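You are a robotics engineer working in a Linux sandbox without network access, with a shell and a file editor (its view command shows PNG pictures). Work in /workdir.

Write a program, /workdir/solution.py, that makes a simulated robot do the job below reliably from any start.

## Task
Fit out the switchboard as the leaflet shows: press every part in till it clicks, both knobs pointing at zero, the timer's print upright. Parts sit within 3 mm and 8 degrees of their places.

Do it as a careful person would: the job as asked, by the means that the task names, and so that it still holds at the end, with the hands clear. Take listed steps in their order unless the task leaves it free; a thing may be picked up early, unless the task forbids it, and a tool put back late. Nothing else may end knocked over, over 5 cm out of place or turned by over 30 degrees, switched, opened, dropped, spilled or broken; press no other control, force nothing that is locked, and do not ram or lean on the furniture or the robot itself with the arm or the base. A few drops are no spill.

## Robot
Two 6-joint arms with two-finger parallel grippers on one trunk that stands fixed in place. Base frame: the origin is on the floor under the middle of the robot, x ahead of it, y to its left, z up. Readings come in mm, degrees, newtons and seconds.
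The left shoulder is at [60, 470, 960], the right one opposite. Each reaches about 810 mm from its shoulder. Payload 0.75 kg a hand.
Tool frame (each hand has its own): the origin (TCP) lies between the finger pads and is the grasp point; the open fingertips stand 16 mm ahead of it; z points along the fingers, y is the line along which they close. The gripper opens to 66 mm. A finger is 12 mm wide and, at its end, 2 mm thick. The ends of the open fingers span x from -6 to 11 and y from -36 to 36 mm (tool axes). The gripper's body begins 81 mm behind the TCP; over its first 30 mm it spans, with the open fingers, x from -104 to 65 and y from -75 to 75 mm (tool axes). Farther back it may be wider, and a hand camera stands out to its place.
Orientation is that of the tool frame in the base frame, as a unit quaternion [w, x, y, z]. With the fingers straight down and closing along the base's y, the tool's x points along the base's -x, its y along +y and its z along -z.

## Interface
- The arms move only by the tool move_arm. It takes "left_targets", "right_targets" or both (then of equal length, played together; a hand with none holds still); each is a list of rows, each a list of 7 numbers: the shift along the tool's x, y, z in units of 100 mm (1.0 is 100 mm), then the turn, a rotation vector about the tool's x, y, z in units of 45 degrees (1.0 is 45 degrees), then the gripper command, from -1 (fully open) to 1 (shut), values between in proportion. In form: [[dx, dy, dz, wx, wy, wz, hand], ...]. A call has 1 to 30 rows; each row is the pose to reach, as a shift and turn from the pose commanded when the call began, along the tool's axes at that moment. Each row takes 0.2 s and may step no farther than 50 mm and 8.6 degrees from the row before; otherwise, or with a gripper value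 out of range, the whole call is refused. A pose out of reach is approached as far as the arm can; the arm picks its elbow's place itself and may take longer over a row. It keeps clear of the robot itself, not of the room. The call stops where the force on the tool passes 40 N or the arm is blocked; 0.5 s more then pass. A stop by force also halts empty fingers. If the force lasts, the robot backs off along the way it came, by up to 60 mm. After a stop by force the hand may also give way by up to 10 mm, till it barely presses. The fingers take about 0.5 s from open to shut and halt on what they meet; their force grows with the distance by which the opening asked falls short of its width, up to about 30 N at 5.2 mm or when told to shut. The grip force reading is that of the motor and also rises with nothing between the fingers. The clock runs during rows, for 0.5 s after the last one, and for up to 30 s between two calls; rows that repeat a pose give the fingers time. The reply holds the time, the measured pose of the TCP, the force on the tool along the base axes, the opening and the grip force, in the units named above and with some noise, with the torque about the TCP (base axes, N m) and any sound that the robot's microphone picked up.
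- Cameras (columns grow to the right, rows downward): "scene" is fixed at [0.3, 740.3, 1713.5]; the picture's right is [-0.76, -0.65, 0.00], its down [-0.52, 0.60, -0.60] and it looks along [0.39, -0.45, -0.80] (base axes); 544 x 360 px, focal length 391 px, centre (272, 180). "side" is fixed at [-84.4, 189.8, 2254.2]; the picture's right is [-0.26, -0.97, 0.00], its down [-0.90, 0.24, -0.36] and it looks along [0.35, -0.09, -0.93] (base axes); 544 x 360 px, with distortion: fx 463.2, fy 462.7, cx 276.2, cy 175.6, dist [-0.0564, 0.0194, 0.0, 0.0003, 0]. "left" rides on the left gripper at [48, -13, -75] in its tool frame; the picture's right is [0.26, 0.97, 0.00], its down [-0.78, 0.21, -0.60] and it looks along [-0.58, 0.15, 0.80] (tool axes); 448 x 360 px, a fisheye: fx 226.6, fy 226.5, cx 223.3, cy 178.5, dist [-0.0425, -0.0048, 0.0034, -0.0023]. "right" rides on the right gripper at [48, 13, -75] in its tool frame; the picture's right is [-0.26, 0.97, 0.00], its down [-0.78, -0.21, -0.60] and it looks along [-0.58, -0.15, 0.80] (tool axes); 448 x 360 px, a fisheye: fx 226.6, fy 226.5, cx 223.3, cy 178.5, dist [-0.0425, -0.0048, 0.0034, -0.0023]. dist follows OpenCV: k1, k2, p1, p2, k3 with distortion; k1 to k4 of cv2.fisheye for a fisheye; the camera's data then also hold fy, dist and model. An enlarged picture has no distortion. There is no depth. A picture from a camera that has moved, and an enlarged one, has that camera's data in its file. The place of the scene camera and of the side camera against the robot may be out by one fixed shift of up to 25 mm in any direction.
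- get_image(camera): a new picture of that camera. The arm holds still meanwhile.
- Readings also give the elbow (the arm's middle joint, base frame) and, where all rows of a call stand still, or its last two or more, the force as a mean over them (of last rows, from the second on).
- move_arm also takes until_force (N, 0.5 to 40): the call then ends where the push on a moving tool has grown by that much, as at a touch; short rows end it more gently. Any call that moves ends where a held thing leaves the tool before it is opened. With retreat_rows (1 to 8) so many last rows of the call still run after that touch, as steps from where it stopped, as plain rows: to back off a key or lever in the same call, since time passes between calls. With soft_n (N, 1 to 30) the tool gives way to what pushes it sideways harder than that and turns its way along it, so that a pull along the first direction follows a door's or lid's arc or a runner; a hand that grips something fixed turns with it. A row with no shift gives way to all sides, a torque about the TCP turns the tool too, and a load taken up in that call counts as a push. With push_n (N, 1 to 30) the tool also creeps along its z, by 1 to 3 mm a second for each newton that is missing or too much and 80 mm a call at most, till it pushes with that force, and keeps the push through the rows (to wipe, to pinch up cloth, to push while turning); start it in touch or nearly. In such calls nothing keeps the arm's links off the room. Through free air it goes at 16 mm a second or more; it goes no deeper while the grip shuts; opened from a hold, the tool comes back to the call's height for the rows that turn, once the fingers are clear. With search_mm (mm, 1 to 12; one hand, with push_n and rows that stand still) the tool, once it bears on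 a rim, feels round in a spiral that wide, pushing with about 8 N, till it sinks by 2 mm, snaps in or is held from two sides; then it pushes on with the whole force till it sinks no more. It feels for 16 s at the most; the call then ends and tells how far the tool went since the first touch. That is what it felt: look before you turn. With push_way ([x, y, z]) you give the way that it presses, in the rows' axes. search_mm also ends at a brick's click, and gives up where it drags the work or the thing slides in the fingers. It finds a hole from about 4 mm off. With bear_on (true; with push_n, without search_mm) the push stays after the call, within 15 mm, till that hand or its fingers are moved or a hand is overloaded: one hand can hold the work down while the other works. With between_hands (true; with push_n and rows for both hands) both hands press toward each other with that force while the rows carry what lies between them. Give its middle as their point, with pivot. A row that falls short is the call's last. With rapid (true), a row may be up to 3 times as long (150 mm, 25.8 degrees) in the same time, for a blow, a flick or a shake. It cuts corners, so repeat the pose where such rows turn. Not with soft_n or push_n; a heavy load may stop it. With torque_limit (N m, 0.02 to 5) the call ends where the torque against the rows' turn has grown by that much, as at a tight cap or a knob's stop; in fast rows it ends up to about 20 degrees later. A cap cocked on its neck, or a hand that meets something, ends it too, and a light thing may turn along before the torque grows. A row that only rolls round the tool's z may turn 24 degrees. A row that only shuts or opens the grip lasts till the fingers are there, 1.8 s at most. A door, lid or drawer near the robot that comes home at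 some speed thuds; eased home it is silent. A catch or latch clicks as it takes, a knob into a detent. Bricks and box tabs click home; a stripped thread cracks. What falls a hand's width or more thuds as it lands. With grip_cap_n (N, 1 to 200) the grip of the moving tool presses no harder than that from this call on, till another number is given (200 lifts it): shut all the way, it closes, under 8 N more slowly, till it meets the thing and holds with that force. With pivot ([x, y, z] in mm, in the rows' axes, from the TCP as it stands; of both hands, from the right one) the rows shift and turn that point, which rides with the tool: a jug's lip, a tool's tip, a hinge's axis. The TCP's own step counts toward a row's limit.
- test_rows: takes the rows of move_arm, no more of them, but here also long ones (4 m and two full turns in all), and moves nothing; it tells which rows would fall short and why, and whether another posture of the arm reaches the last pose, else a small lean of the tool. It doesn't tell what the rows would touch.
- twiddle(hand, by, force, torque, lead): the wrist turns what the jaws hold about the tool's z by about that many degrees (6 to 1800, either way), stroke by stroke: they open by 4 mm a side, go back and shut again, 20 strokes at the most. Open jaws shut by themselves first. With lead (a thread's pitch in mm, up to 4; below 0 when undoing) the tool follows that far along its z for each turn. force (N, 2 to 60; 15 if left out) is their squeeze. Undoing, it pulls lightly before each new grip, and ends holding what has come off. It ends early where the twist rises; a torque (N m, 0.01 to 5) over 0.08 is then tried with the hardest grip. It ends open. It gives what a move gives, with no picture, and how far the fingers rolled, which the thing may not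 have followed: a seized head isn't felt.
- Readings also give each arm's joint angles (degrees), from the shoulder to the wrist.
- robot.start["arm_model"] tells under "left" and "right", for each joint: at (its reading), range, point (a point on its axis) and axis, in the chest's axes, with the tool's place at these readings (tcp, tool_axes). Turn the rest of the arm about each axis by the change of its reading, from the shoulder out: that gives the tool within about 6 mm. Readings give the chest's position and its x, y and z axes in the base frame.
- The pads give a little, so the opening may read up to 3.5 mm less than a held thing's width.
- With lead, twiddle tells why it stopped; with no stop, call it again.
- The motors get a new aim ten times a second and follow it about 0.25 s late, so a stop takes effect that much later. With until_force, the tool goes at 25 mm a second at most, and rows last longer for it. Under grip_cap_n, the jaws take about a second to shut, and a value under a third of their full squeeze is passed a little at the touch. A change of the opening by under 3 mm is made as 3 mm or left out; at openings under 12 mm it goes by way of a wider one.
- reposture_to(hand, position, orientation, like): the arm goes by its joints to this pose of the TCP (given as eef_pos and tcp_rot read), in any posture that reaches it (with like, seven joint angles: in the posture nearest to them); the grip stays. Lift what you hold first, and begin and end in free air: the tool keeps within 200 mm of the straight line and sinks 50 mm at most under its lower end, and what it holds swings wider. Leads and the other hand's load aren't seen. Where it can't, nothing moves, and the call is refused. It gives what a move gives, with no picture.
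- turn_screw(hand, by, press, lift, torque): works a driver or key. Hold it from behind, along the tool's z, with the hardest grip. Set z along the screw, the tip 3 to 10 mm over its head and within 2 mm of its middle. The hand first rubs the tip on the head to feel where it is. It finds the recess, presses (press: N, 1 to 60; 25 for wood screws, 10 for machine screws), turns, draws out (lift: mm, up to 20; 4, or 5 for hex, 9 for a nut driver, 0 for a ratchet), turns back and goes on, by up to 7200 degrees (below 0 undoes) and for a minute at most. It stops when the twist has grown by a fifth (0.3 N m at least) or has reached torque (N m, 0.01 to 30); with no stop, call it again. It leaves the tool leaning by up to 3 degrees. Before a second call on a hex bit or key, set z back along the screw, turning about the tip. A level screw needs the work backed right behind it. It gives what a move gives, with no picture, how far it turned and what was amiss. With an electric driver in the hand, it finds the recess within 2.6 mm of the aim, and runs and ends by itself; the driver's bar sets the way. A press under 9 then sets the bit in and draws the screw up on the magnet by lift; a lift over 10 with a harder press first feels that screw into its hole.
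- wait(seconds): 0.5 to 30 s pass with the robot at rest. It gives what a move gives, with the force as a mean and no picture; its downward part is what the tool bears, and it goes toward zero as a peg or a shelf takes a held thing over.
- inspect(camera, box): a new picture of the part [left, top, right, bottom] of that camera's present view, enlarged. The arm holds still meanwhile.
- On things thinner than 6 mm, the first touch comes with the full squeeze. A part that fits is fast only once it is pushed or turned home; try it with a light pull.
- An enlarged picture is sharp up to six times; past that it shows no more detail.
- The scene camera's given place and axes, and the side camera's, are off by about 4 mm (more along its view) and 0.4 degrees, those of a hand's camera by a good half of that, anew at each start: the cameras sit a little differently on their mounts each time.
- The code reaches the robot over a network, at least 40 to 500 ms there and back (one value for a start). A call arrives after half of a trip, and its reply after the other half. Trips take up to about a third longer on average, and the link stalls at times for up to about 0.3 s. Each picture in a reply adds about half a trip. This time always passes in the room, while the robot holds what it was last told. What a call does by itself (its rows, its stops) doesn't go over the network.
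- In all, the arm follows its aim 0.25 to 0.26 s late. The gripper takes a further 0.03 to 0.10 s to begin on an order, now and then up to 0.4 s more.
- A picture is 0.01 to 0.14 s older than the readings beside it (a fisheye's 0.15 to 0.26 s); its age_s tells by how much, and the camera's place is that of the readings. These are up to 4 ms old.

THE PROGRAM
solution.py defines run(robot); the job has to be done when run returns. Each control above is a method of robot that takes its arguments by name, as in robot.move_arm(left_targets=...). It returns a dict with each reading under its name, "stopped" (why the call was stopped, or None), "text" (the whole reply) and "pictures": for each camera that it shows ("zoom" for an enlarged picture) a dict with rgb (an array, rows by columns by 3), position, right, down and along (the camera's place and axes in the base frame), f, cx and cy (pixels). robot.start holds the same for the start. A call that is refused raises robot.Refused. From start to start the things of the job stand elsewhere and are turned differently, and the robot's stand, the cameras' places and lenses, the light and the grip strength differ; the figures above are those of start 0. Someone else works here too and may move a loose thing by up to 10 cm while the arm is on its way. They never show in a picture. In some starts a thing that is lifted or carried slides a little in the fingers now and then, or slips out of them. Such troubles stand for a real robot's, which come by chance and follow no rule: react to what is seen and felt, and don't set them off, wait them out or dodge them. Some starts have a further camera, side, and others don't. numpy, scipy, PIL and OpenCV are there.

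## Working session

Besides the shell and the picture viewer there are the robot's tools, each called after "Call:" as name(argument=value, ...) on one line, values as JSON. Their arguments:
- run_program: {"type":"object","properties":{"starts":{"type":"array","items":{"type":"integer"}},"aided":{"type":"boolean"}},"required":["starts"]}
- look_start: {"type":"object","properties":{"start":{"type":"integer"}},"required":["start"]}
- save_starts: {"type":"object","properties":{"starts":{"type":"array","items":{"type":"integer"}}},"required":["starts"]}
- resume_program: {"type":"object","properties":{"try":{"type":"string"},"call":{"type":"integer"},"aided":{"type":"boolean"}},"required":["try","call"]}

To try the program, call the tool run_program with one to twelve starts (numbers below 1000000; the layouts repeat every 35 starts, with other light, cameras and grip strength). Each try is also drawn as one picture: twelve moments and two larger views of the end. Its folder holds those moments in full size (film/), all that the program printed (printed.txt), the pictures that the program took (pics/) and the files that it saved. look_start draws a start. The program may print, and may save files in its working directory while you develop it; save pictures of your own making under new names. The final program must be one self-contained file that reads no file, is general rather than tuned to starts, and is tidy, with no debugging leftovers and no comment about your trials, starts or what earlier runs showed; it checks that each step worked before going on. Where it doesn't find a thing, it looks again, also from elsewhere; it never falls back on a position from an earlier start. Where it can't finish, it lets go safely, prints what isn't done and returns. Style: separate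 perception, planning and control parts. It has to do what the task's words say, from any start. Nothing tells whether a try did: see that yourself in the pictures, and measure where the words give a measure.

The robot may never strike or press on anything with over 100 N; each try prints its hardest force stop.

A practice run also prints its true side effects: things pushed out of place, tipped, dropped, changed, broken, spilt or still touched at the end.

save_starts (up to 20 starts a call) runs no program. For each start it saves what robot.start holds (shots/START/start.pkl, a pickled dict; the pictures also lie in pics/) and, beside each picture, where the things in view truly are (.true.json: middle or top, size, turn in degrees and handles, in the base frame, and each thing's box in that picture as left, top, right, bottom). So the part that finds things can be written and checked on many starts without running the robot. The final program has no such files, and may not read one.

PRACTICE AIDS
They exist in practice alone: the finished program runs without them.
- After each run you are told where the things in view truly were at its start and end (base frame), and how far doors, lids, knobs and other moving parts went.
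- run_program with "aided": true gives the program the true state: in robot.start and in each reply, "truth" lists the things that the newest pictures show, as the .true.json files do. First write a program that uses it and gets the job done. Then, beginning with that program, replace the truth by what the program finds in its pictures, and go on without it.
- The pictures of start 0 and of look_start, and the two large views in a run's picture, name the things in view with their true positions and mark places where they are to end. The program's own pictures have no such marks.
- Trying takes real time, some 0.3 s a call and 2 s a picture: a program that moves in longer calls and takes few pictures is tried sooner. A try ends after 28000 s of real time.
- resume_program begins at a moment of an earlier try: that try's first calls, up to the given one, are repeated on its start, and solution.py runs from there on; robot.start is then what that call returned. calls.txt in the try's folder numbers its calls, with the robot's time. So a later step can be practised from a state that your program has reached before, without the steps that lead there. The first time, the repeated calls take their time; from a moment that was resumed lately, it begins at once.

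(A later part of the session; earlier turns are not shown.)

```bash
cd /workdir && cat src/a_geom.py src/b_shape.py src/c_view.py
```

```text
import contextlib
import functools
import itertools

import cv2
import numpy as np
from scipy.spatial import ConvexHull
from scipy.spatial.transform import Rotation


# ======================================================================================
# Geometry.  Lengths are mm, angles degrees, poses 4x4 matrices.
# ======================================================================================

def unit(v):
    return v / np.maximum(np.linalg.norm(v, axis=-1, keepdims=True), 1e-9)


def pose(at=(0, 0, 0), axes=np.eye(3)):
    T = np.eye(4)
    T[:3, :3], T[:3, 3] = axes, at
    return T


def shift(x, y, z):
    return pose((x, y, z))


def turn(axis, degrees):
    """The turn about an axis, for one angle or many."""
    i, j = {"x": (1, 2), "y": (2, 0), "z": (0, 1)}[axis]
    c, s = np.cos(np.radians(degrees)), np.sin(np.radians(degrees))
    T = np.zeros(np.shape(degrees) + (4, 4)) + np.eye(4)
    T[..., i, i], T[..., i, j], T[..., j, i], T[..., j, j] = c, -s, s, c
    return T


def inverse(T):
    return pose(-T[:3, :3].T @ T[:3, 3], T[:3, :3].T)


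def apply(T, points):
    return np.asarray(points, float) @ T[:3, :3].T + T[:3, 3]


def step_pose(step):
    """The pose for a shift and a rotation vector, given as six numbers."""
    return pose(step[:3], cv2.Rodrigues(np.radians(np.asarray(step[3:], float)))[0])


def pose_step(T):
    return np.r_[T[:3, 3], Rotation.from_matrix(T[:3, :3]).as_rotvec(degrees=True)]


def gap(A, B):
    """Distance and angle between two poses."""
    step = pose_step(inverse(A) @ B)
    return np.linalg.norm(step[:3]), np.linalg.norm(step[3:])


def heading(v):
    return np.degrees(np.arctan2(v[1], v[0]))


def wrap(degrees, period=360.0):
    return (degrees + period / 2) % period - period / 2


class Shape:
    """A rigid thing made of rounded boxes, upright cylinders and dark marks on top faces.

    boxes: (middle, size, rounding); cylinders: (x, y, radius, bottom, top, rounding);
    patches: (middle, size, sign) and discs: (middle, radius, sign) are flat, and darker (sign 1)
    or lighter (sign -1) than what is round them.
    """

    def __init__(self, boxes=(), cylinders=(), patches=(), discs=(), spacing=2.0):
        self.boxes = [(np.array(c, float), np.array(s, float) / 2, r) for c, s, r in boxes]
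        self.cylinders = list(cylinders)
        self.spacing = spacing
        ridges = [e for box in self.boxes for e in self._box_ridges(*box)]
        ridges += [e for cylinder in self.cylinders for e in self._rims(*cylinder)]
        self.ridges = [np.concatenate(column) for column in zip(*ridges)]
        marks = [e for patch in patches for e in self._patch_edges(*patch)]
        marks += [self._disc_edge(*disc) for disc in discs]
        self.marks = [np.concatenate(column) for column in zip(*marks)]
        self.solids = [middle + half * list(itertools.product((-1, 1), repeat=3)) for middle, half, _ in self.boxes]
        self.solids += [np.concatenate([(x, y, z) + (radius - less) * self._round(radius) for z, less in
                                        ((bottom, 0), (top - 0.6 * r, 0), (top, 0.6 * r))])
                        for x, y, radius, bottom, top, r in self.cylinders]
        self.corners = np.concatenate(self.solids or [np.zeros((0, 3))])

    def _along(self, half):
        n = int(np.clip(np.sqrt(half * 8) / self.spacing * 2, 2, 60))
        return ((np.arange(n) + 0.5) / n * 2 - 1)[:, None] * half

    def _round(self, radius):
        n = int(np.clip(np.sqrt(radius) * 16 / self.spacing, 8, 60))
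        angle = (np.arange(n) + 0.5) / n * 2 * np.pi
        return np.c_[np.cos(angle), np.sin(angle), 0 * angle]

    def _box_ridges(self, middle, half, r):
        axes = np.eye(3)
        for k, si, sj in itertools.product(range(3), (-1, 1), (-1, 1)):
            i, j = (k + 1) % 3, (k + 2) % 3
            core = middle + si * (half[i] - r) * axes[i] + sj * (half[j] - r) * axes[j]
            core = core + self._along(half[k] - r) * axes[k]
            ones = np.ones((len(core), 1))
            yield core, ones * si * axes[i], ones * sj * axes[j], ones * r

    def _rims(self, x, y, radius, bottom, top, r):
        out = self._round(radius)
        ones = np.ones((len(out), 1))
        for z, way, rounding in ((top, 1, r), (bottom, -1, 0.0)):
            core = np.array([x, y, z - way * rounding]) + out * (radius - rounding)
            yield core, out, ones * [0, 0, way], ones * rounding

    def _patch_edges(self, middle, size, sign):
        axes = np.eye(3)
        for i, way in itertools.product(range(2), (-1, 1)):
            at = middle + way * size[i] / 2 * axes[i] + self._along(size[1 - i] / 2) * axes[1 - i]
            yield at, np.ones((len(at), 1)) * way * sign * axes[i]

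    def _disc_edge(self, middle, radius, sign):
        out = self._round(radius)
        return middle + out * radius, out * sign

    def outline(self, eye):
        """Edge points as seen from eye: (points, tangents, outward directions, kind, seen).

        Kind 0 is a silhouette, 1 a crease between two faces, 2 a mark that is lighter outward.
        """
        parts = []
        if self.ridges:
            core, a, b, r = self.ridges
            ray = eye - core
            da, db = (ray * a).sum(1, keepdims=True), (ray * b).sum(1, keepdims=True)
            crease = (da > 0) & (db > 0)
            out = unit(np.where(crease, a + b, a * np.abs(db) + b * np.abs(da)))
            grazing = np.minimum(da, db) < 0.08 * np.linalg.norm(ray, axis=1, keepdims=True)
            sharp = ~crease | ((r < 1.1) & ~grazing)
            seen = ((da > 0) | (db > 0)) & sharp
            parts.append((core + r * out, np.cross(a, b), out, crease[:, 0] * 1, seen[:, 0]))
        for x, y, radius, bottom, top, r in self.cylinders:
            z = self._along((top - r - bottom) / 2) + (top - r + bottom) / 2
            flat = (eye - [x, y, 0]) * [1, 1, 0]
            cos = min(radius / max(np.linalg.norm(flat), 1e-6), 1.0)
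            for way in (-1, 1):
                out = unit(flat) * cos + way * np.sqrt(1 - cos ** 2) * np.cross([0, 0, 1], unit(flat))
                ones = np.ones((len(z), 1))
                parts.append((np.array([x, y, 0]) + radius * out + z * [0, 0, 1], ones * [0, 0, 1],
                              ones * out, np.zeros(len(z), int),
                              np.full(len(z), cos < 1 and top - r - bottom > 4)))
        if self.marks:
            at, out = self.marks
            parts.append((at, np.cross([0, 0, 1], out), out, np.full(len(at), 2),
                          unit(eye - at)[:, 2] > 0.25))
        return [np.concatenate(column) for column in zip(*parts)]

    def hides(self, eye, points, grow=0.0):
        """Which of the points this shape covers, seen from eye."""
        ray = points - eye
        ray = np.where(np.abs(ray) < 1e-9, 1e-9, ray)
        covered = np.zeros(len(points), bool)
        for middle, half, r in self.boxes:
            half = half + grow - 0.3 * r
            a, b = (middle - half - eye) / ray, (middle + half - eye) / ray
            near, far = np.minimum(a, b).max(1), np.maximum(a, b).min(1)
            covered |= (near < far) & (near < 1) & (far > 0)
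        for x, y, radius, bottom, top, r in self.cylinders:
            flat, off = ray[:, :2], eye[:2] - [x, y]
            aa, bb = (flat ** 2).sum(1), flat @ off
            root = bb ** 2 - aa * (off @ off - (radius + grow - 0.3 * r) ** 2)
            width = np.sqrt(np.maximum(root, 0))
            a, b = (bottom - grow - eye[2]) / ray[:, 2], (top + grow - 0.3 * r - eye[2]) / ray[:, 2]
            near = np.maximum((-bb - width) / aa, np.minimum(a, b))
            far = np.minimum((-bb + width) / aa, np.maximum(a, b))
            covered |= (root > 0) & (near < far) & (near < 1) & (far > 0)
        return covered

    def distance(self, points):
        """Distance of each point from the shape, below zero inside it."""
        def outside(d):
            return np.linalg.norm(np.maximum(d, 0), axis=-1) + np.minimum(d.max(-1), 0)

        distances = [outside(np.abs(points - middle) - half + r) - r for middle, half, r in self.boxes]
        for x, y, radius, bottom, top, r in self.cylinders:
            out, z = np.hypot(points[..., 0] - x, points[..., 1] - y) - radius, points[..., 2]
            distances.append(np.maximum(outside(np.stack([out + r, z - top + r], -1)) - r, bottom - z))
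        return np.min(distances, axis=0)
class View:
    """One picture with its lens and its camera's pose."""

    def __init__(self, picture):
        self.rgb = np.asarray(picture["rgb"])
        self.model, self.dist = picture.get("model"), picture.get("dist")
        self.focal = np.array([picture["f"], picture.get("fy", picture["f"])], float)
        self.centre = np.array([picture["cx"], picture["cy"]], float) - 0.5
        axes = np.array([picture["right"], picture["down"], picture["along"]], float).T
        self.pose = pose(picture["position"], Rotation.from_matrix(axes).as_matrix())
        self.tone = cv2.GaussianBlur(self.rgb.astype(np.float32) / 255, (0, 0), 0.7)

    def pixels(self, points):
        """Pixels of points that are given in the camera's axes."""
        if self.model == "fisheye":
            r = np.maximum(np.hypot(points[:, 0], points[:, 1]), 1e-9)
            angle = np.minimum(np.arctan2(r, points[:, 2]), 1.4)
            bent = angle * (1 + sum(k * angle ** (2 * i + 2) for i, k in enumerate(self.dist)))
            flat = points[:, :2] * (bent / r)[:, None]
        else:
            flat = points[:, :2] / np.maximum(points[:, 2:], 1e-3)
            if self.dist is not None:
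                k1, k2, p1, p2, k3 = self.dist
                x, y = flat.T
                r2 = np.minimum(x * x + y * y, 2.0)
                flat = flat * (1 + r2 * (k1 + r2 * (k2 + r2 * k3)))[:, None] + np.c_[
                    2 * p1 * x * y + p2 * (r2 + 2 * x * x), p1 * (r2 + 2 * y * y) + 2 * p2 * x * y]
        return flat * self.focal + self.centre

    def shows(self, points, border=3):
        """Which points (camera's axes) fall inside the picture."""
        uv = self.pixels(points)
        size = np.array(self.rgb.shape[1::-1])
        inside = ((uv > border) & (uv < size - 1 - border)).all(1) & (points[:, 2] > 10)
        if self.model == "fisheye":
            inside &= np.linalg.norm(uv - self.centre, axis=1) < 0.495 * size[0] - border
        return inside

    def sample(self, image, uv):
        uv = uv.astype(np.float32)
        return cv2.remap(image, uv[..., 0], uv[..., 1], cv2.INTER_LINEAR, borderMode=cv2.BORDER_REPLICATE)


class EdgeMatch:
    """The edges of a picture that lie near a shape's outline, for one guess of its pose."""

    def __init__(self, view, shape, seen_at, reach, covered=None):
        eye = inverse(seen_at)[:3, 3]
        points, tangents, outward, kind, seen = shape.outline(eye)
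        self.index = np.flatnonzero(seen & view.shows(apply(seen_at, points)))
        self.index = self.index[~shape.hides(eye, points[self.index], grow=-0.15)]
        if covered is not None and len(self.index):
            self.index = self.index[~covered(apply(seen_at, points[self.index]))]
        points, tangents, outward, kind = (a[self.index] for a in (points, tangents, outward, kind))
        self.points, self.kind, self.view, self.seen_at = points, kind, view, seen_at
        self.count = len(points)
        if not self.count:
            return
        self.uv = self._pixels(points)
        along = unit(self._pixels(points + 0.1 * tangents) - self.uv)
        self.normal = along[:, ::-1] * [1, -1]
        outward = self._pixels(points + 0.1 * outward) - self.uv
        self.normal *= np.where((outward * self.normal).sum(1) < 0, -1, 1)[:, None]
        self._find_edges(along, int(np.ceil(reach)) + 1)
        self.slope = np.stack([((self._pixels(apply(step_pose(0.01 * e), points)) - self.uv)
                                * self.normal).sum(1) / 0.01 for e in np.eye(6)], 1)

    def _pixels(self, points):
        return self.view.pixels(apply(self.seen_at, points))

    def _find_edges(self, along, reach):
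        steps = np.arange(-reach - 0.5, reach + 1)
        line = self.uv[:, None] + steps[None, :, None] * self.normal[:, None]
        profile = sum(self.view.sample(self.view.tone, line + s * along[:, None]) for s in (-1.5, 0, 1.5)) / 3
        change = np.diff(profile, axis=1) / np.sqrt(4 * profile.mean((1, 2), keepdims=True) + 0.1)
        grey = change.mean(2)
        hue = np.linalg.norm(change - grey[..., None], axis=2)
        response = np.where(self.kind[:, None] == 2, np.maximum(grey, 0), np.hypot(grey, 1.5 * hue))
        before, middle, after = response[:, :-2], response[:, 1:-1], response[:, 2:]
        peak = (middle > before) & (middle >= after)
        strength = np.where(peak, middle ** 2 / (middle ** 2 + 0.015 ** 2), 0)
        offset = np.arange(1 - reach, reach) + np.clip(
            0.5 * (before - after) / np.minimum(before - 2 * middle + after, -1e-9), -0.5, 0.5)
        best = np.argsort(-np.where(peak, middle, 0), axis=1)[:, :4]
        self.offset = np.take_along_axis(offset, best, 1)
        self.strength = np.take_along_axis(strength, best, 1)

    def pull(self, step, sigma):
        """Each point's offset to its edge and its weight, once the shape has moved by step."""
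        miss = self.offset - (self.slope @ step)[:, None]
        weight = self.strength * np.exp(-0.5 * (miss / sigma) ** 2)
        total = weight.sum(1)
        offset = (weight * self.offset).sum(1) / np.maximum(total, 1e-12)
        return offset, total / (total + 0.15) * np.where(self.kind == 1, 0.4, 1.0)

    def support(self, sigma=1.0):
        """The share of the outline that lies on an edge."""
        if not self.count:
            return 0.0
        near = (self.strength * np.exp(-0.5 * (self.offset / sigma) ** 2)).max(1)
        return np.average(near, weights=np.where(self.kind == 1, 0.3, 1.0))


def fit_shape(sights, shape, guess, slack, reaches=(10, 5, 3, 2)):
    """Lay a shape's outline on the edges in some pictures.

    sights: (view, camera's pose, covered) each; slack: how far the guess may be off, along and about
    the shape's own axes.  Gives the pose, the share of outline found and the pose's spread.
    """
    T, prior = guess, np.diag(1 / np.asarray(slack, float) ** 2)
    normal = prior
    for reach in reaches:
        matches = [EdgeMatch(view, shape, inverse(camera) @ T, reach, covered)
                   for view, camera, covered in sights]
        matches = [m for m in matches if m.count]
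        moved, step = pose_step(inverse(guess) @ T), np.zeros(6)
        for sigma in np.geomspace(reach / 2, max(reach / 5, 0.7), 6):
            normal, rhs = prior.copy(), -prior @ moved
            for m in matches:
                offset, weight = m.pull(step, sigma)
                weighted = m.slope.T * weight / (2 * sigma) ** 2
                normal += weighted @ m.slope
                rhs += weighted @ offset
            step = np.linalg.solve(normal, rhs)
        T = T @ step_pose(step)
    matches = [EdgeMatch(view, shape, inverse(camera) @ T, 3, covered) for view, camera, covered in sights]
    count = sum(m.count for m in matches)
    support = sum(m.support() * m.count for m in matches) / count if count > 12 else 0.0
    return T, support, np.linalg.inv(normal)
```

```bash
cd /workdir && cat src/d_models.py
```

```text
# ======================================================================================
# The things of the job.  The board's frame lies in the middle of its face, x away from
# the robot.  A part's frame lies where it bears on its seat, with the board's axes.
# ======================================================================================

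TABLE_HEIGHT = 740.0
TABLE = ((-195, 430), (-455, 455))      # the table top round the board, which is bolted to it
DECK = ((-200, 200), (-900, 900), (0, 845))     # the robot's own, with some room to spare
BOARD_SIZE = (220, 340, 40)
SOCKET_HEIGHT = 13.7
# y, length, width, distance of the slots from the middle, slot's size
SOCKETS = ((135, 66, 30, 18, (3.9, 17.2)), (75, 66, 30, 18, (3.9, 17.2)), (15, 52, 26, 13, (3.9, 13.2)),
           (-40, 38, 28, 9, (3.5, 18)), (-90, 38, 28, 9, (3.5, 18)))
SOCKET_ROW, POST_ROW = 55, -50
LAMPS, SHAFTS, RING = (135, 87, 39), (-12, -68), (-45, -125)


def board_shape():
    length, width, height = BOARD_SIZE
    boxes = [((0, 0, -height / 2 - 0.3), (length, width, height), 3)]
    patches = [((0, 0, 0), (length - 12, width - 12), -1)]
    cylinders, dots = [(*RING, 20.9, 0, SOCKET_HEIGHT, 0.5)], []
    for y, length, width, apart, slot in SOCKETS:
        boxes.append(((SOCKET_ROW, y, SOCKET_HEIGHT / 2), (length, width, SOCKET_HEIGHT), 0.3))
        patches += [((SOCKET_ROW + side * apart, y, SOCKET_HEIGHT), slot, 1) for side in (-1, 1)]
    for y in LAMPS:
        cylinders += [(POST_ROW, y, 13, 0, 2.8, 1.2), (POST_ROW, y, 8, 2.8, 14, 3)]
    for y in SHAFTS:
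        cylinders += [(POST_ROW, y, 6.9, 0, 2.7, 1.2), (POST_ROW, y, 2.9, 2.7, 14, 1.5)]
        dots += [((POST_ROW + 19.05 * np.cos(a), y + 19.05 * np.sin(a), 0), 1.0, 1)
                 for a in np.radians(np.arange(45, 360, 45))]
    return Shape(boxes, cylinders, patches, dots, spacing=2.5)


BOARD = board_shape()
BOARD_BLOCK = Shape([((0, 0, -BOARD_SIZE[2] / 2), BOARD_SIZE, 0.1)])
LUGS = Shape([((0, 0, 4 - BOARD_SIZE[2]), (24, BOARD_SIZE[1] + 44, 8), 0.1)])


LEAFLET_SIZE, LEAFLET_LEAN = (420, 297), 27.0
# The leaflet's frame lies in the middle of its bottom edge, z up its face
LEAFLET = Shape([((0, 0, LEAFLET_SIZE[1] / 2), (2, *LEAFLET_SIZE), 0.1)])


def leaflet_solids(leaflet, wider=0.0):
    """The leaflet and the prop behind it, in strips."""
    width, height = LEAFLET_SIZE
    top = apply(leaflet, [0, 0, height])
    strips = [apply(leaflet, [(0, side * (width / 2 + wider), z) for side in (-1, 1) for z in (low, low + 11)])
              for low in range(0, height, 11)]
    return strips + [np.r_[strips[-1], strips[-1] + 2 * (top - leaflet[:3, 3]) * [1, 1, 0]]]


UPRIGHT, UPSIDE_DOWN = np.eye(4), turn("x", 180)
ON_FLANK = [turn("x", -90), turn("x", 90)]
TIPPED = [turn("x", -100.6), turn("x", 100.6)]      # a fuse on its flank, its top sunk to the table
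ON_END = [turn("z", 90) @ turn("y", 90), turn("z", 90) @ turn("y", -90)]


class Kind:
    """A sort of part.

    tint: its colour against the table's (see Tints); body: which of its solids have that colour;
    plug: how far it travels from the mouth of its seat till it is home; period: the turn about its
    axis after which it looks the same, 0 for any; holds: where the fingers may take it, each as a
    pose with y along their closing, the width there and how poor a hold it is; stances: how it may
    be put down; nudge: the push that it bears on one edge without turning in the fingers.
    entry: how far a nudge takes it at the least, once it has found its seat.
    """

    def __init__(self, name, shape, tint, body, plug, period, holds, stances, nudge=9):
        self.name, self.shape, self.tint, self.body = name, shape, tint, body
        self.plug, self.period, self.nudge = plug, period, nudge
        self.entry = 5.0 if plug > 8 else 2.3
        self.holds, self.stances = holds, stances
        self.round = not shape.boxes
        self.bottom, self.top = shape.corners[:, 2].min(), shape.corners[:, 2].max()
        self.middle = np.array([0, 0, (self.bottom + self.top) / 2])
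        self.radius = np.linalg.norm(shape.corners - self.middle, axis=1).max()
        self.girth = np.median(np.ptp(np.concatenate([shape.solids[i] for i in body]), axis=0))


def across(height, direction, width, cost=0.0):
    return shift(0, 0, height) @ turn("z", direction - 90), width, cost


def endwise(x, bottom, top):
    return shift(x, 0, (bottom + top) / 2) @ turn("x", 90), top - bottom, 1 + abs(x) / 10


def all_round(height, width, top):
    return [across(height, direction, width) for direction in range(0, 180, 15)] + [endwise(0, 0, top)]


def bladed(name, tint, coloured, base, body, blade, apart, holds, stances):
    """A part with a base, a body on it and two blades under it; base and body end in their rounding."""
    boxes = [((0, 0, base[2] / 2), base[:3], base[3]), ((0, 0, base[2] + body[2] / 2), body[:3], body[3])]
    boxes += [((side * apart, 0, -blade[2] / 2), blade, 0.1) for side in (-1, 1)]
    top = base[2] + body[2]
    holds = holds + [endwise(0, 0, top)] + [endwise(side * apart, -blade[2], top) for side in (-1, 1)]
    return Kind(name, Shape(boxes, spacing=1.5), tint, coloured, blade[2], 180, holds, stances)


def lens(colour, tint):
    shape = Shape(cylinders=[(0, 0, 11.5, 0, 19.2, 6.6)], spacing=1.5)
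    return Kind(colour + " lens", shape, tint, (0,), 10, 0, all_round(10.5, 23, 19.2), [UPRIGHT, ON_FLANK[0]], 5)


PORCELAIN_FUSE = bladed("porcelain fuse", (0.21, 0.1, 0.72), (0, 1), (58, 24, 12, 3), (46, 18, 16, 3), (2.5, 16, 12), 18,
                        [across(9.5, 0, 58), across(23, 0, 46, 1.2), across(10, 90, 24), across(22, 90, 18, 0.3)],
                        [UPRIGHT] + TIPPED + ON_FLANK)
SMALL_FUSE = bladed("small fuse", (0.63, -0.11, -0.5), (0, 1), (44, 20, 12, 3), (32, 14, 16, 3), (2.5, 12, 12), 13,
                    [across(9.5, 0, 44), across(23, 0, 32, 1.2), across(10, 90, 20), across(22, 90, 14, 0.3)],
                    [UPRIGHT] + TIPPED + ON_FLANK)
RELAY = bladed("relay", (0.66, -0.69, 0.08), (1,), (30, 23, 4.3, 0.6), (29, 22, 31.7, 2), (2, 17, 8), 9,
               [across(15, 0, 29), across(25, 0, 29, 0.7), across(15, 90, 22), across(25, 90, 22, 0.2)],
               [UPRIGHT] + ON_FLANK + ON_END)
TIMER_CASE, TIMER_PLUG = ((0, 0, 22.5), (45, 44.5, 45), 2.7), (0, 0, 11.6, -10.5, 0, 0.1)
TIMER = Kind("timer", Shape([TIMER_CASE], [TIMER_PLUG], spacing=1.5), (0.15, 0.15, 0.35), (0,), 10.5, 360,
             [across(22, 0, 45), across(22, 90, 45), endwise(0, -10.5, 45)], [UPRIGHT] + ON_FLANK + ON_END)
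CUBE = Shape([TIMER_CASE])
CUBE_TURNS = [pose(TIMER_CASE[0], axes) @ inverse(pose(TIMER_CASE[0]))
              for axes in Rotation.create_group("O").as_matrix()]
PLUG_AND_DIAL = Shape(cylinders=[TIMER_PLUG], discs=[((4.2, 0, 45.2), 12.7, 1)], spacing=1.0)
RED_LENS = lens("red", (1.3, -0.06, -0.3))
YELLOW_LENS = lens("yellow", (0.4, -1.3, 0.05))
GREEN_LENS = lens("green", (-0.73, -0.54, -0.3))
POINTER = [((6.05, 0, 19.9), (10, 2.4), -1)]
POINTER_SHAPE = Shape(patches=POINTER, spacing=0.7)
KNOB = Kind("knob", Shape(cylinders=[(0, 0, 13.4, 0, 12, 1.2), (0, 0, 12.55, 1, 19.5, 0.2)],
                          patches=POINTER, spacing=1.5), (0.17, 0.11, -0.75), (0, 1), 11, 360,
            all_round(11, 27.5, 19.5), [UPRIGHT, ON_FLANK[0]])

# What the leaflet asks for, in its order: each seat's kind of part and its pose on the board
SEATS = [(kind, shift(SOCKET_ROW, socket[0], SOCKET_HEIGHT))
         for kind, socket in zip((PORCELAIN_FUSE, PORCELAIN_FUSE, SMALL_FUSE, RELAY, RELAY), SOCKETS)]
SEATS += [(TIMER, shift(*RING, SOCKET_HEIGHT))]
SEATS += [(kind, shift(POST_ROW, y, 5)) for kind, y in zip((RED_LENS, YELLOW_LENS, GREEN_LENS), LAMPS)]
SEATS += [(KNOB, shift(POST_ROW, y, 3)) for y in SHAFTS]
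KINDS = list(dict.fromkeys(kind for kind, _ in SEATS))


def resting(kind, x, y, attitude):
    """The pose of a part that rests in some attitude with its middle over (x, y)."""
    return grounded(kind, shift(x, y, 0) @ attitude @ pose(-kind.middle))


def grounded(kind, T):
    """A part's pose, raised or lowered till the part rests on the table."""
    return shift(0, 0, TABLE_HEIGHT - apply(T, kind.shape.corners)[:, 2].min()) @ T


class Part:
    """One part: its pose, and whether it has to be put down and looked at anew before it is fitted.

    Once it is plugged in: its seat, and whether it is known to be home.
    """

    def __init__(self, kind, at, doubtful=False):
        self.kind, self.at, self.doubtful = kind, at, doubtful
        self.seat, self.home = None, False

    @property
    def middle(self):
        return apply(self.at, self.kind.middle)

    def solids(self):
        return [apply(self.at, solid) for solid in self.kind.shape.solids]


class Bench:
    """What is known of the things on the table."""

    def __init__(self, calibration):
        self.calibration, self.leaflet, self.parts = calibration, None, []

    @property
    def board(self):
        return self.calibration.board()

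    def fixtures(self):
        """The robot's deck, the board, the wall, and the leaflet or all the room that it might take."""
        board = self.board
        wall = list(itertools.product((TABLE[0][1] - 10, 900), (-900, 900), (0, 900)))
        if self.leaflet is None:
            leaflet = leaflet_solids(board @ shift(130, 0, -BOARD_SIZE[2]) @ turn("y", LEAFLET_LEAN), 140)
        else:
            leaflet = leaflet_solids(self.leaflet)
        deck = np.array(list(itertools.product(*DECK)), float)
        return [apply(board, solid) for solid in BOARD.solids + LUGS.solids + [wall]] + leaflet + [deck]

    def hides(self, eye, points, grow=0.0):
        """Which of the points lie behind the board or the leaflet, seen from eye."""
        screens = [(BOARD_BLOCK, self.board)] + [(LEAFLET, self.leaflet)] * (self.leaflet is not None)
        return np.any([shape.hides(apply(inverse(T), eye), apply(inverse(T), points), grow) for shape, T in screens], 0)

    def solids(self, without=()):
        return self.fixtures() + [solid for part in self.parts if part not in without for solid in part.solids()]

    def has_room_for(self, part):
        """Whether the core of a part is clear of all that is known."""
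        return self.distance(np.concatenate([(solid + solid.mean(0)) / 2 for solid in part.solids()])).min() > 0

    def distance(self, points, without=None):
        """How far each point is from the table and from what stands on it."""
        things = [(BOARD, self.board), (LUGS, self.board)] + [(LEAFLET, self.leaflet)] * (self.leaflet is not None)
        things += [(part.kind.shape, part.at) for part in self.parts if part is not without
                   and np.linalg.norm(points - part.middle, axis=-1).min() < 60]
        return np.min([shape.distance(apply(inverse(T), points)) for shape, T in things]
                      + [points[..., 2] - TABLE_HEIGHT + 3], axis=0)
```

```bash
cd /workdir && cat src/e_find.py
```

```text
def plan_view(view, camera, frame, half, scale, covered=None):
    """The picture laid on the xy plane of a frame (rows along x, columns along y), and where it is valid."""
    x, y = np.meshgrid(*(np.arange(-h, h + 1e-6, scale) for h in half), indexing="ij")
    points = apply(inverse(camera) @ frame, np.c_[x.ravel(), y.ravel(), 0 * x.ravel()])
    valid = view.shows(points)
    if covered is not None:
        valid[valid] = ~covered(points[valid])
    return view.sample(view.tone, view.pixels(points).reshape(*x.shape, 2)), valid.reshape(x.shape)


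def board_pattern(scale):
    """How light the board and the table round it look from above."""
    x, y = np.meshgrid(*(np.arange(-h, h + 1e-6, scale) for h in (130, 190)), indexing="ij")
    pattern = np.full(x.shape, 0.4, np.float32)
    pattern[(abs(x) < BOARD_SIZE[0] / 2 + 3) & (abs(y) < BOARD_SIZE[1] / 2 + 3)] = 0.2
    pattern[(abs(x) < BOARD_SIZE[0] / 2 - 6) & (abs(y) < BOARD_SIZE[1] / 2 - 6)] = 0.8
    for middle, length, width, _, _ in SOCKETS[3:]:
        pattern[(abs(x - SOCKET_ROW) < length / 2) & (abs(y - middle) < width / 2)] = -0.4
    pattern[np.hypot(x - RING[0], y - RING[1]) < 21] = -0.4
    return cv2.GaussianBlur(pattern, (0, 0), 1.0)


def search_board(view, camera, covered, lean):
    """The board's pose, with no guess of it; the camera may lean by some degrees more than it is said to."""
    scale, half = 5.0, (350, 450)
    pattern, found = board_pattern(scale), []
    leans = (-lean, 0, lean) if lean else (0,)
    for about_x, about_y, yaw in itertools.product(leans, leans, range(-30, 31, 6)):
        eye = pose(camera[:3, 3])
        frame = (eye @ turn("x", about_x) @ turn("y", about_y) @ inverse(eye)
                 @ shift(480, 0, TABLE_HEIGHT + BOARD_SIZE[2]) @ turn("z", yaw))
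        colour, valid = plan_view(view, camera, frame, half, scale, covered)
        valid = valid.astype(np.float32)
        light = colour.mean(2) * valid

        def total(image, weight):
            return cv2.matchTemplate(image, weight, cv2.TM_CCORR)

        ones = np.ones_like(pattern)
        count = np.maximum(total(valid, ones), 1)
        a, b = total(light, ones), total(valid, pattern)
        spread = (total(light ** 2, ones) - a * a / count) * (total(valid, pattern ** 2) - b * b / count)
        score = (total(light, pattern) - a * b / count) / np.sqrt(np.maximum(spread, 1.0))
        score *= np.minimum(count / pattern.size / 0.7, 1)
        _, best, _, (column, row) = cv2.minMaxLoc(score)
        at = (np.array([row, column]) + (np.array(pattern.shape) - 1) / 2) * scale - half
        found.append((best, frame @ shift(*at, 0)))
    found.sort(key=lambda f: -f[0])
    slack = (20, 20, 20, lean + 0.5, lean + 0.5, 6)
    fits = [fit_shape([(view, camera, covered)], BOARD, guess, slack, (10, 7, 5, 3, 2)) for _, guess in found[:5]]
    return max(fits, key=lambda fit: fit[1])




class Tints:
    """A picture laid on a plane, in colours that are relative to the bare table's.

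    tint has three channels, all logarithms: red over green, blue over green, and lightness.
    valid marks the points that have nothing but the table, or what lies on it, behind them.
    """

    def __init__(self, sight, bench, frame, half, scale):
        view, camera, covered = sight
        self.frame, self.half, self.scale, self.eye = frame, np.array(half), scale, camera[:3, 3]
        colour, self.valid = plan_view(view, camera, frame, half, scale, covered)
        ground = self.behind(np.argwhere(self.valid), TABLE_HEIGHT + 8)
        x, y, _ = apply(inverse(bench.board), ground).T
        on_table = (x > TABLE[0][0] - 8) & (x < TABLE[0][1]) & (y > TABLE[1][0] - 8) & (y < TABLE[1][1] + 8)
        self.valid[self.valid] = on_table & ~bench.hides(self.eye, ground, grow=5)
        log = np.log(colour + 0.12 * colour.mean(2, keepdims=True) + 0.01)
        tint = np.dstack([log[..., 0] - log[..., 1], log[..., 2] - log[..., 1], log.mean(2)])
        greenish = self.valid & (tint[..., 0] + tint[..., 1] < -0.28)
        bare = np.median(tint[greenish], axis=0) if greenish.any() else np.zeros(3)
        weight = (greenish & (np.linalg.norm((tint - bare)[..., :2], axis=2) < 0.12)).astype(np.float32)

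        def spread(image):
            return cv2.blur(cv2.blur(image, (int(70 / scale),) * 2), (int(70 / scale),) * 2)

        self.tint = tint - (spread(tint * weight[..., None]) + 0.01 * bare) / (spread(weight)[..., None] + 0.01)

    def behind(self, cells, height):
        """The points at some height that show in these cells (row, column)."""
        ray = apply(self.frame, np.c_[cells * self.scale - self.half, np.zeros(len(cells))]) - self.eye
        return self.eye + ray * ((height - self.eye[2]) / np.minimum(ray[:, 2:], -1e-3))

    def cells(self, points):
        eye, points = apply(inverse(self.frame), self.eye), apply(inverse(self.frame), points)
        return ((eye + (points - eye) * eye[2] / (eye[2] - points[:, 2:]))[:, :2] + self.half) / self.scale

    def unlike(self, tint):
        """How far each point is from a colour, in light or in shade."""
        hue, strength = np.array(tint[:2]), np.linalg.norm(tint[:2])
        fade = np.clip(self.tint[..., :2] @ hue / max(strength ** 2, 1e-6), 0.75, 1.25)
        off = np.linalg.norm(self.tint[..., :2] - fade[..., None] * hue, axis=2) / (0.055 + 0.1 * strength)
        darker = tint[2] - self.tint[..., 2]
        return np.hypot(off, np.maximum(darker / 0.4, -darker / 0.2))

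    def shows(self, kind):
        """From 0 to 1: whether each point has the colour of that kind of part and not the table's."""
        own = self.unlike(kind.tint)
        return np.clip(3.5 - own, 0, 1) * np.clip(0.5 + self.unlike((0, 0, 0)) - own, 0, 1) * self.valid


def whole_table(sight, bench):
    return Tints(sight, bench, bench.board @ shift(110, 0, 10 - BOARD_SIZE[2]), (320, 470), 2.5)


def find_leaflet(sights, bench):
    """The leaflet's pose and the share of its outline that is seen."""
    frame, half = bench.board @ shift(200, 0, -BOARD_SIZE[2]), (130, 450)
    pictures = [Tints(sight, bench, frame, half, 2.5) for sight in sights]
    white = sum(np.clip(p.tint[..., 2] - 0.3, -0.3, 0.3) * p.valid for p in pictures).astype(np.float32)
    x, y = np.meshgrid(np.arange(-50, 51, 2.5), np.arange(-250, 251, 2.5), indexing="ij")
    guesses = []
    for yaw in range(-9, 10, 3):
        behind = x + y * np.tan(np.radians(yaw))
        pattern = np.where((behind > 0) & (abs(y) < LEAFLET_SIZE[0] / 2), 1, -1) * (abs(behind) < 25)
        _, score, _, (column, row) = cv2.minMaxLoc(cv2.matchTemplate(white, pattern.astype(np.float32), cv2.TM_CCORR))
        foot = np.array([row, column]) * 2.5 + (50, 250) - half
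        guesses.append((score, frame @ shift(*foot, 0) @ turn("z", yaw) @ turn("y", LEAFLET_LEAN)))
    fits = [fit_shape(sights, LEAFLET, guess, (6, 15, 3, 0.7, 0.5, 2), (10, 7, 4, 3))
            for _, guess in sorted(guesses, key=lambda guess: -guess[0])[:3]]
    return max(fits, key=lambda fit: fit[1])[:2]


def spot_parts(tints, kinds):
    """(strength, kind, point) for each blot of a kind's colour and about its size, the best first."""
    spots = []
    for kind in kinds:
        size = int(round(kind.girth / tints.scale))
        shows = tints.shows(kind).astype(np.float32)
        wide = (3 * size,) * 2
        around = cv2.blur(shows, wide) / (cv2.blur(tints.valid.astype(np.float32), wide) + 0.01)
        strength = cv2.GaussianBlur(shows, (0, 0), size / 4) - 1.5 * around
        peaks = (strength > 0.25) & (strength == cv2.dilate(strength, np.ones((size + 1, size + 1))))
        spots += [(value, kind, point) for value, point
                  in zip(strength[peaks], tints.behind(np.argwhere(peaks), TABLE_HEIGHT + kind.girth / 2))]
    return sorted(spots, key=lambda spot: -spot[0])


class Closeup:
    """The evidence for one kind of part in a picture, round a point."""

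    def __init__(self, sight, bench, kind, point):
        self.sight, self.kind, self.point = sight, kind, point
        toward = unit(sight[1][:3, 3] - point)
        right = unit(np.cross(sight[1][:3, 1], toward))
        frame = pose(point, np.array([right, np.cross(toward, right), toward]).T)
        self.reach = int(kind.radius * 1.25) + 2
        self.tints = tints = Tints(sight, bench, frame, (self.reach + 25,) * 2, 1.0)
        self.own = tints.shows(kind)
        self.bare = np.clip(3 - tints.unlike((0, 0, -0.1)), 0, 1) * tints.valid * (1 - self.own)
        self.other = tints.valid - self.own - self.bare
        self.for_body = (self.own - self.bare - 0.3 * self.other).astype(np.float32)
        self.for_trim = (self.other - 0.5 * self.bare - 0.5 * self.own).astype(np.float32)

    def silhouette(self, T, size, corner=0):
        """Masks of the part's coloured body and of its other pieces."""
        image = np.zeros((size, size), np.uint8)
        solids = [(i, apply(T, solid)) for i, solid in enumerate(self.kind.shape.solids)]
        for i, solid in sorted(solids, key=lambda s: -np.linalg.norm(s[1].mean(0) - self.tints.eye)):
            cells = np.round((self.tints.cells(solid) - corner) * 16).astype(np.int32)
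            cv2.fillConvexPoly(image, cv2.convexHull(cells[:, ::-1].copy()), 1 if i in self.kind.body else 2, shift=4)
        return (image == 1).astype(np.float32), (image == 2).astype(np.float32)

    def guesses(self, attitudes):
        """Resting poses in these attitudes, each slid to where its silhouette fits best, the best first."""
        found = []
        for attitude in attitudes:
            T = resting(self.kind, 0, 0, attitude)
            height = apply(T, self.kind.middle)[2]
            start = self.tints.behind(self.tints.half[None], height)[0]
            body, trim = self.silhouette(shift(*start[:2], 0) @ T, 2 * self.reach + 1, 25)
            score = (cv2.matchTemplate(self.for_body, body, cv2.TM_CCORR)
                     + cv2.matchTemplate(self.for_trim, trim, cv2.TM_CCORR))
            _, best, _, (column, row) = cv2.minMaxLoc(score)
            middle = self.tints.behind(np.array([[row, column]]) + self.reach, height)[0]
            found.append((best, shift(*middle[:2], 0) @ T))
        return [T for _, T in sorted(found, key=lambda f: -f[0])]

    def overlap(self, T):
        """How well the silhouette and the colours in the picture agree, from 0 to 1."""
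        body, trim = self.silhouette(T, len(self.own))
        inside = body + trim
        agreed = (body * (self.own + 0.6 * self.other) + trim * (self.other + 0.3 * (self.bare + self.own))).sum()
        spilt = ((cv2.dilate(inside, np.ones((21, 21))) - inside) * (self.own + self.other)).sum()
        return agreed / (max((inside * self.tints.valid).sum(), 0.6 * inside.sum()) + spilt)

    def fit(self, guess):
        """The part's pose near a guess, and how well it fits, from 0 to 1."""
        level, pixel = abs(guess[2, :3]), self.sight[0].focal[0] / np.linalg.norm(self.point - self.tints.eye)
        slack = np.r_[4 - 2 * level, 0.7 + 6 * level]
        T = fit_shape([self.sight], self.kind.shape, guess, slack, (3 * pixel, 1.5 * pixel, 4))[0]
        T, support = fit_marked(self.sight, self.kind, T, slack)
        return T, np.sqrt(support * self.overlap(T))

    def locate(self):
        """The same with no guess: the part may rest in any way."""
        fits = [(T, quality * likely) for attitudes, likely in attitudes_of(self.kind)
                for T, quality in map(self.fit, self.guesses(attitudes)[:1 + len(attitudes) // 10])]
        return max(fits, key=lambda fit: fit[1])


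@functools.lru_cache(None)
def attitudes_of(kind):
    """The ways in which a part of that kind can rest, by stance, each with a weight for how likely it is."""
    period = 10 if kind.round else 90 if kind is TIMER else 180
    stances = [(UPRIGHT, period, 1.0 if kind.round else 0.95), (UPSIDE_DOWN, period, 0.9),
               (ON_FLANK[0], 360, 0.9 if kind.round else 1.0)]
    stances += [(ON_END[0], 360, 0.95)] * (kind is RELAY) + [(TIPPED[0], 360, 0.98)] * kind.name.endswith("fuse")
    return [([turn("z", yaw) @ stance for yaw in range(0, span, 10)], likely) for stance, span, likely in stances]


def settled_attitudes(kind, T):
    """The attitudes in which a part may have come to rest from a pose that is close to them."""
    attitude, up = pose(axes=T[:3, :3]), T[2, :3]
    return [attitude @ step_pose(np.r_[0, 0, 0, np.degrees(np.cross(stance[2, :3], up))])
            for stance in kind.stances if stance[2, :3] @ up > 0.96] or [attitude]


def read_pointer(sight, T):
    """The turn about its axis that brings a knob's pose in line with its pointer; None if that isn't seen."""
    view, camera, covered = sight
    if unit(apply(inverse(T), camera[:3, 3]) - (0, 0, KNOB.top))[2] < 0.33:
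        return None
    line, contrasts = np.array([(x, 0, 19.9) for x in range(3, 11)]), {}
    for angle in range(-180, 180, 3):
        ends = [apply(inverse(camera) @ T @ turn("z", angle + half), line) for half in (0, 180)]
        light, dark = (view.sample(view.tone, view.pixels(end)[None]).mean() + 0.01 for end in ends)
        contrasts[angle] = np.log(light / dark) * all((view.shows(end) & ~covered(end)).mean() > 0.7 for end in ends)
    angle = max(contrasts, key=lambda angle: contrasts[angle] + 0.3 * (abs(angle) < 22))
    if contrasts[angle] < 0.6:
        return None
    guess = T @ turn("z", angle)
    pointer = fit_shape([sight], POINTER_SHAPE, guess, (1.5, 1.5, 0.1, 0.1, 0.1, 12), (8, 5, 3, 3))[0]
    return angle + pose_step(inverse(guess) @ pointer)[5]


def read_timer(sight, T):
    """The turn of the timer's cube that explains its plug and dial best, the evidence for that turn,
    and its lead over the next best.  The pose is left as it is unless the picture is against it."""
    view, camera, covered = covered_by(sight, CUBE, T, -0.3)
    scores = []
    for cube_turn in CUBE_TURNS:
        match, score = EdgeMatch(view, PLUG_AND_DIAL, inverse(camera) @ T @ cube_turn, 5, covered), 0.0
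        if match.count:
            near = (match.strength ** 2 * np.exp(-0.125 * match.offset ** 2)).max(1)
            score = (near - 0.4) @ np.where(match.kind == 1, 0.3, 1.0)
        scores.append(score)
    best = np.argmax(np.array(scores) + [8 * np.allclose(cube_turn, UPRIGHT) for cube_turn in CUBE_TURNS])
    return CUBE_TURNS[best], scores[best], scores[best] - np.delete(scores, best).max()


def marks_show(sight, kind, T):
    """Whether a sight leaves no doubt about how a part is turned."""
    if kind is KNOB:
        return read_pointer(sight, T) is not None
    if kind is TIMER:
        mend, _, lead = read_timer(sight, T)
        return np.allclose(mend, UPRIGHT) and lead > 10
    return True


def fit_marked(sight, kind, T, slack):
    """The last step in fitting a part, which heeds its marks: the pose, and the share of outline found."""
    mend, trust = UPRIGHT, 1.0
    angle = read_pointer(sight, T) if kind is KNOB else None
    if angle is not None:
        mend, slack = turn("z", angle), np.r_[slack[:5], 0.05]
    if kind is TIMER:
        T = fit_shape([sight], CUBE, T, slack, (4, 3))[0]
        mend, evidence, _ = read_timer(sight, T)
        trust = np.interp(evidence, (-5, 3), (0.4, 1))
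    T, support, _ = fit_shape([sight], kind.shape, T @ mend, (slack.reshape(2, 3) @ abs(mend[:3, :3])).ravel(), (4, 3))
    return T, support * trust


def edge_directions(view):
    """For each pixel a vector, its angle twice that of the edge there and its length near 1 on a clear edge;
    and a mask of the crests of such edges."""
    tone = cv2.GaussianBlur(np.sqrt(view.tone + 0.01), (0, 0), 1.0) / 0.07
    field = ((cv2.Sobel(tone, -1, 1, 0) + 1j * cv2.Sobel(tone, -1, 0, 1)) ** 2).mean(2)
    slope = 100 * np.sqrt(field)
    crests = cv2.Canny(slope.real.astype(np.int16), slope.imag.astype(np.int16), 110, 110, L2gradient=True)
    field /= abs(field) + 1
    return np.dstack([field.real, field.imag]).astype(np.float32), crests > 0


class Likeness:
    """How a part looks when the fingers have just shut on it, to tell later how it has slid between them.

    Sights and poses are given in the tool's frame.
    """

    def __init__(self, sight, kind, guess):
        view, camera, covered = sight
        closing = abs(guess[1, :3])
        self.hold, self.support, _ = fit_shape([sight], kind.shape, guess, np.r_[2 - closing, 1 + 0.3 * closing],
                                               (12, 8, 5, 3))
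        field, crests = edge_directions(view)
        rows, columns = np.nonzero(crests)
        rays = unit(np.c_[(np.c_[columns, rows] - view.centre) / view.focal, np.ones(len(rows))])
        into, points = inverse(self.hold) @ camera, np.zeros_like(rays)
        for _ in range(40):
            left = kind.shape.distance(apply(into, points)) - 0.5
            points += rays * np.clip(left, 0, 50)[:, None]
        on_part = np.flatnonzero((left < 0.1) & ~covered(points))
        on_part = on_part[::len(on_part) // 600 + 1]
        self.points, self.marks = apply(camera, points[on_part]), field[rows, columns][on_part]
        self.support *= len(on_part) > 30

    def track(self, sight):
        """The part's pose in a later sight, and how alike the two then are, from 0 to 1."""
        view, camera, _ = sight
        field, centre = edge_directions(view)[0], self.points.mean(0)
        ray = unit((centre - camera[:3, 3]) * [1, 0, 1])
        over = np.cross(ray, [0, 1, 0])

        def slide(step):
            return pose(centre + step[0] * over + step[1] * ray) @ turn("y", step[2]) @ pose(-centre)

        def scores(steps, blur, every):
            seen_at, marks = inverse(camera) @ np.array([slide(step) for step in steps]), self.marks[::every]
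            points = self.points[::every] @ seen_at[:, :3, :3].transpose(0, 2, 1) + seen_at[:, None, :3, 3]
            pixels = view.pixels(points.reshape(-1, 3)).reshape(len(steps), -1, 2)
            return (view.sample(cv2.GaussianBlur(field, (0, 0), blur), pixels) * marks).sum((1, 2)) / (marks ** 2).sum()

        best = np.zeros(3)
        for spans, counts, blur, every in (((18, 12, 21), (61, 11, 15), 2.0, 3), ((0.8, 2, 3), (9, 9, 9), 0.5, 2)):
            steps = best + list(itertools.product(*map(np.linspace, np.negative(spans), spans, counts)))
            best = steps[np.argmax(scores(steps, blur, every) - 0.004 * np.linalg.norm(steps * [1, 1, 2], axis=1))]
        unmoved, moved = scores([np.zeros(3), best], 0.5, 1)
        return (slide(best) @ self.hold, moved) if moved > unmoved + 0.03 else (self.hold, unmoved)


def fit_seated(sight, kind, goal):
    """The pose of a part that is more or less deep in its seat, and its share of outline found."""
    slack = np.array([0.8, 0.8, 3, 1.5, 1.5, 4])
    fits = [fit_shape([sight], kind.shape, goal @ shift(0, 0, z), slack, (14, 8, 5, 3)) for z in (0, 4, 8, 12)]
    return fit_marked(sight, kind, max(fits, key=lambda fit: fit[1])[0], np.ones(6))


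def covered_by(sight, shape, T, grow=2.0):
    """The sight, less what a shape in that pose hides."""
    view, camera, covered = sight
    into = inverse(T) @ camera
    return view, camera, lambda points: covered(points) | shape.hides(into[:3, 3], apply(into, points), grow)
```

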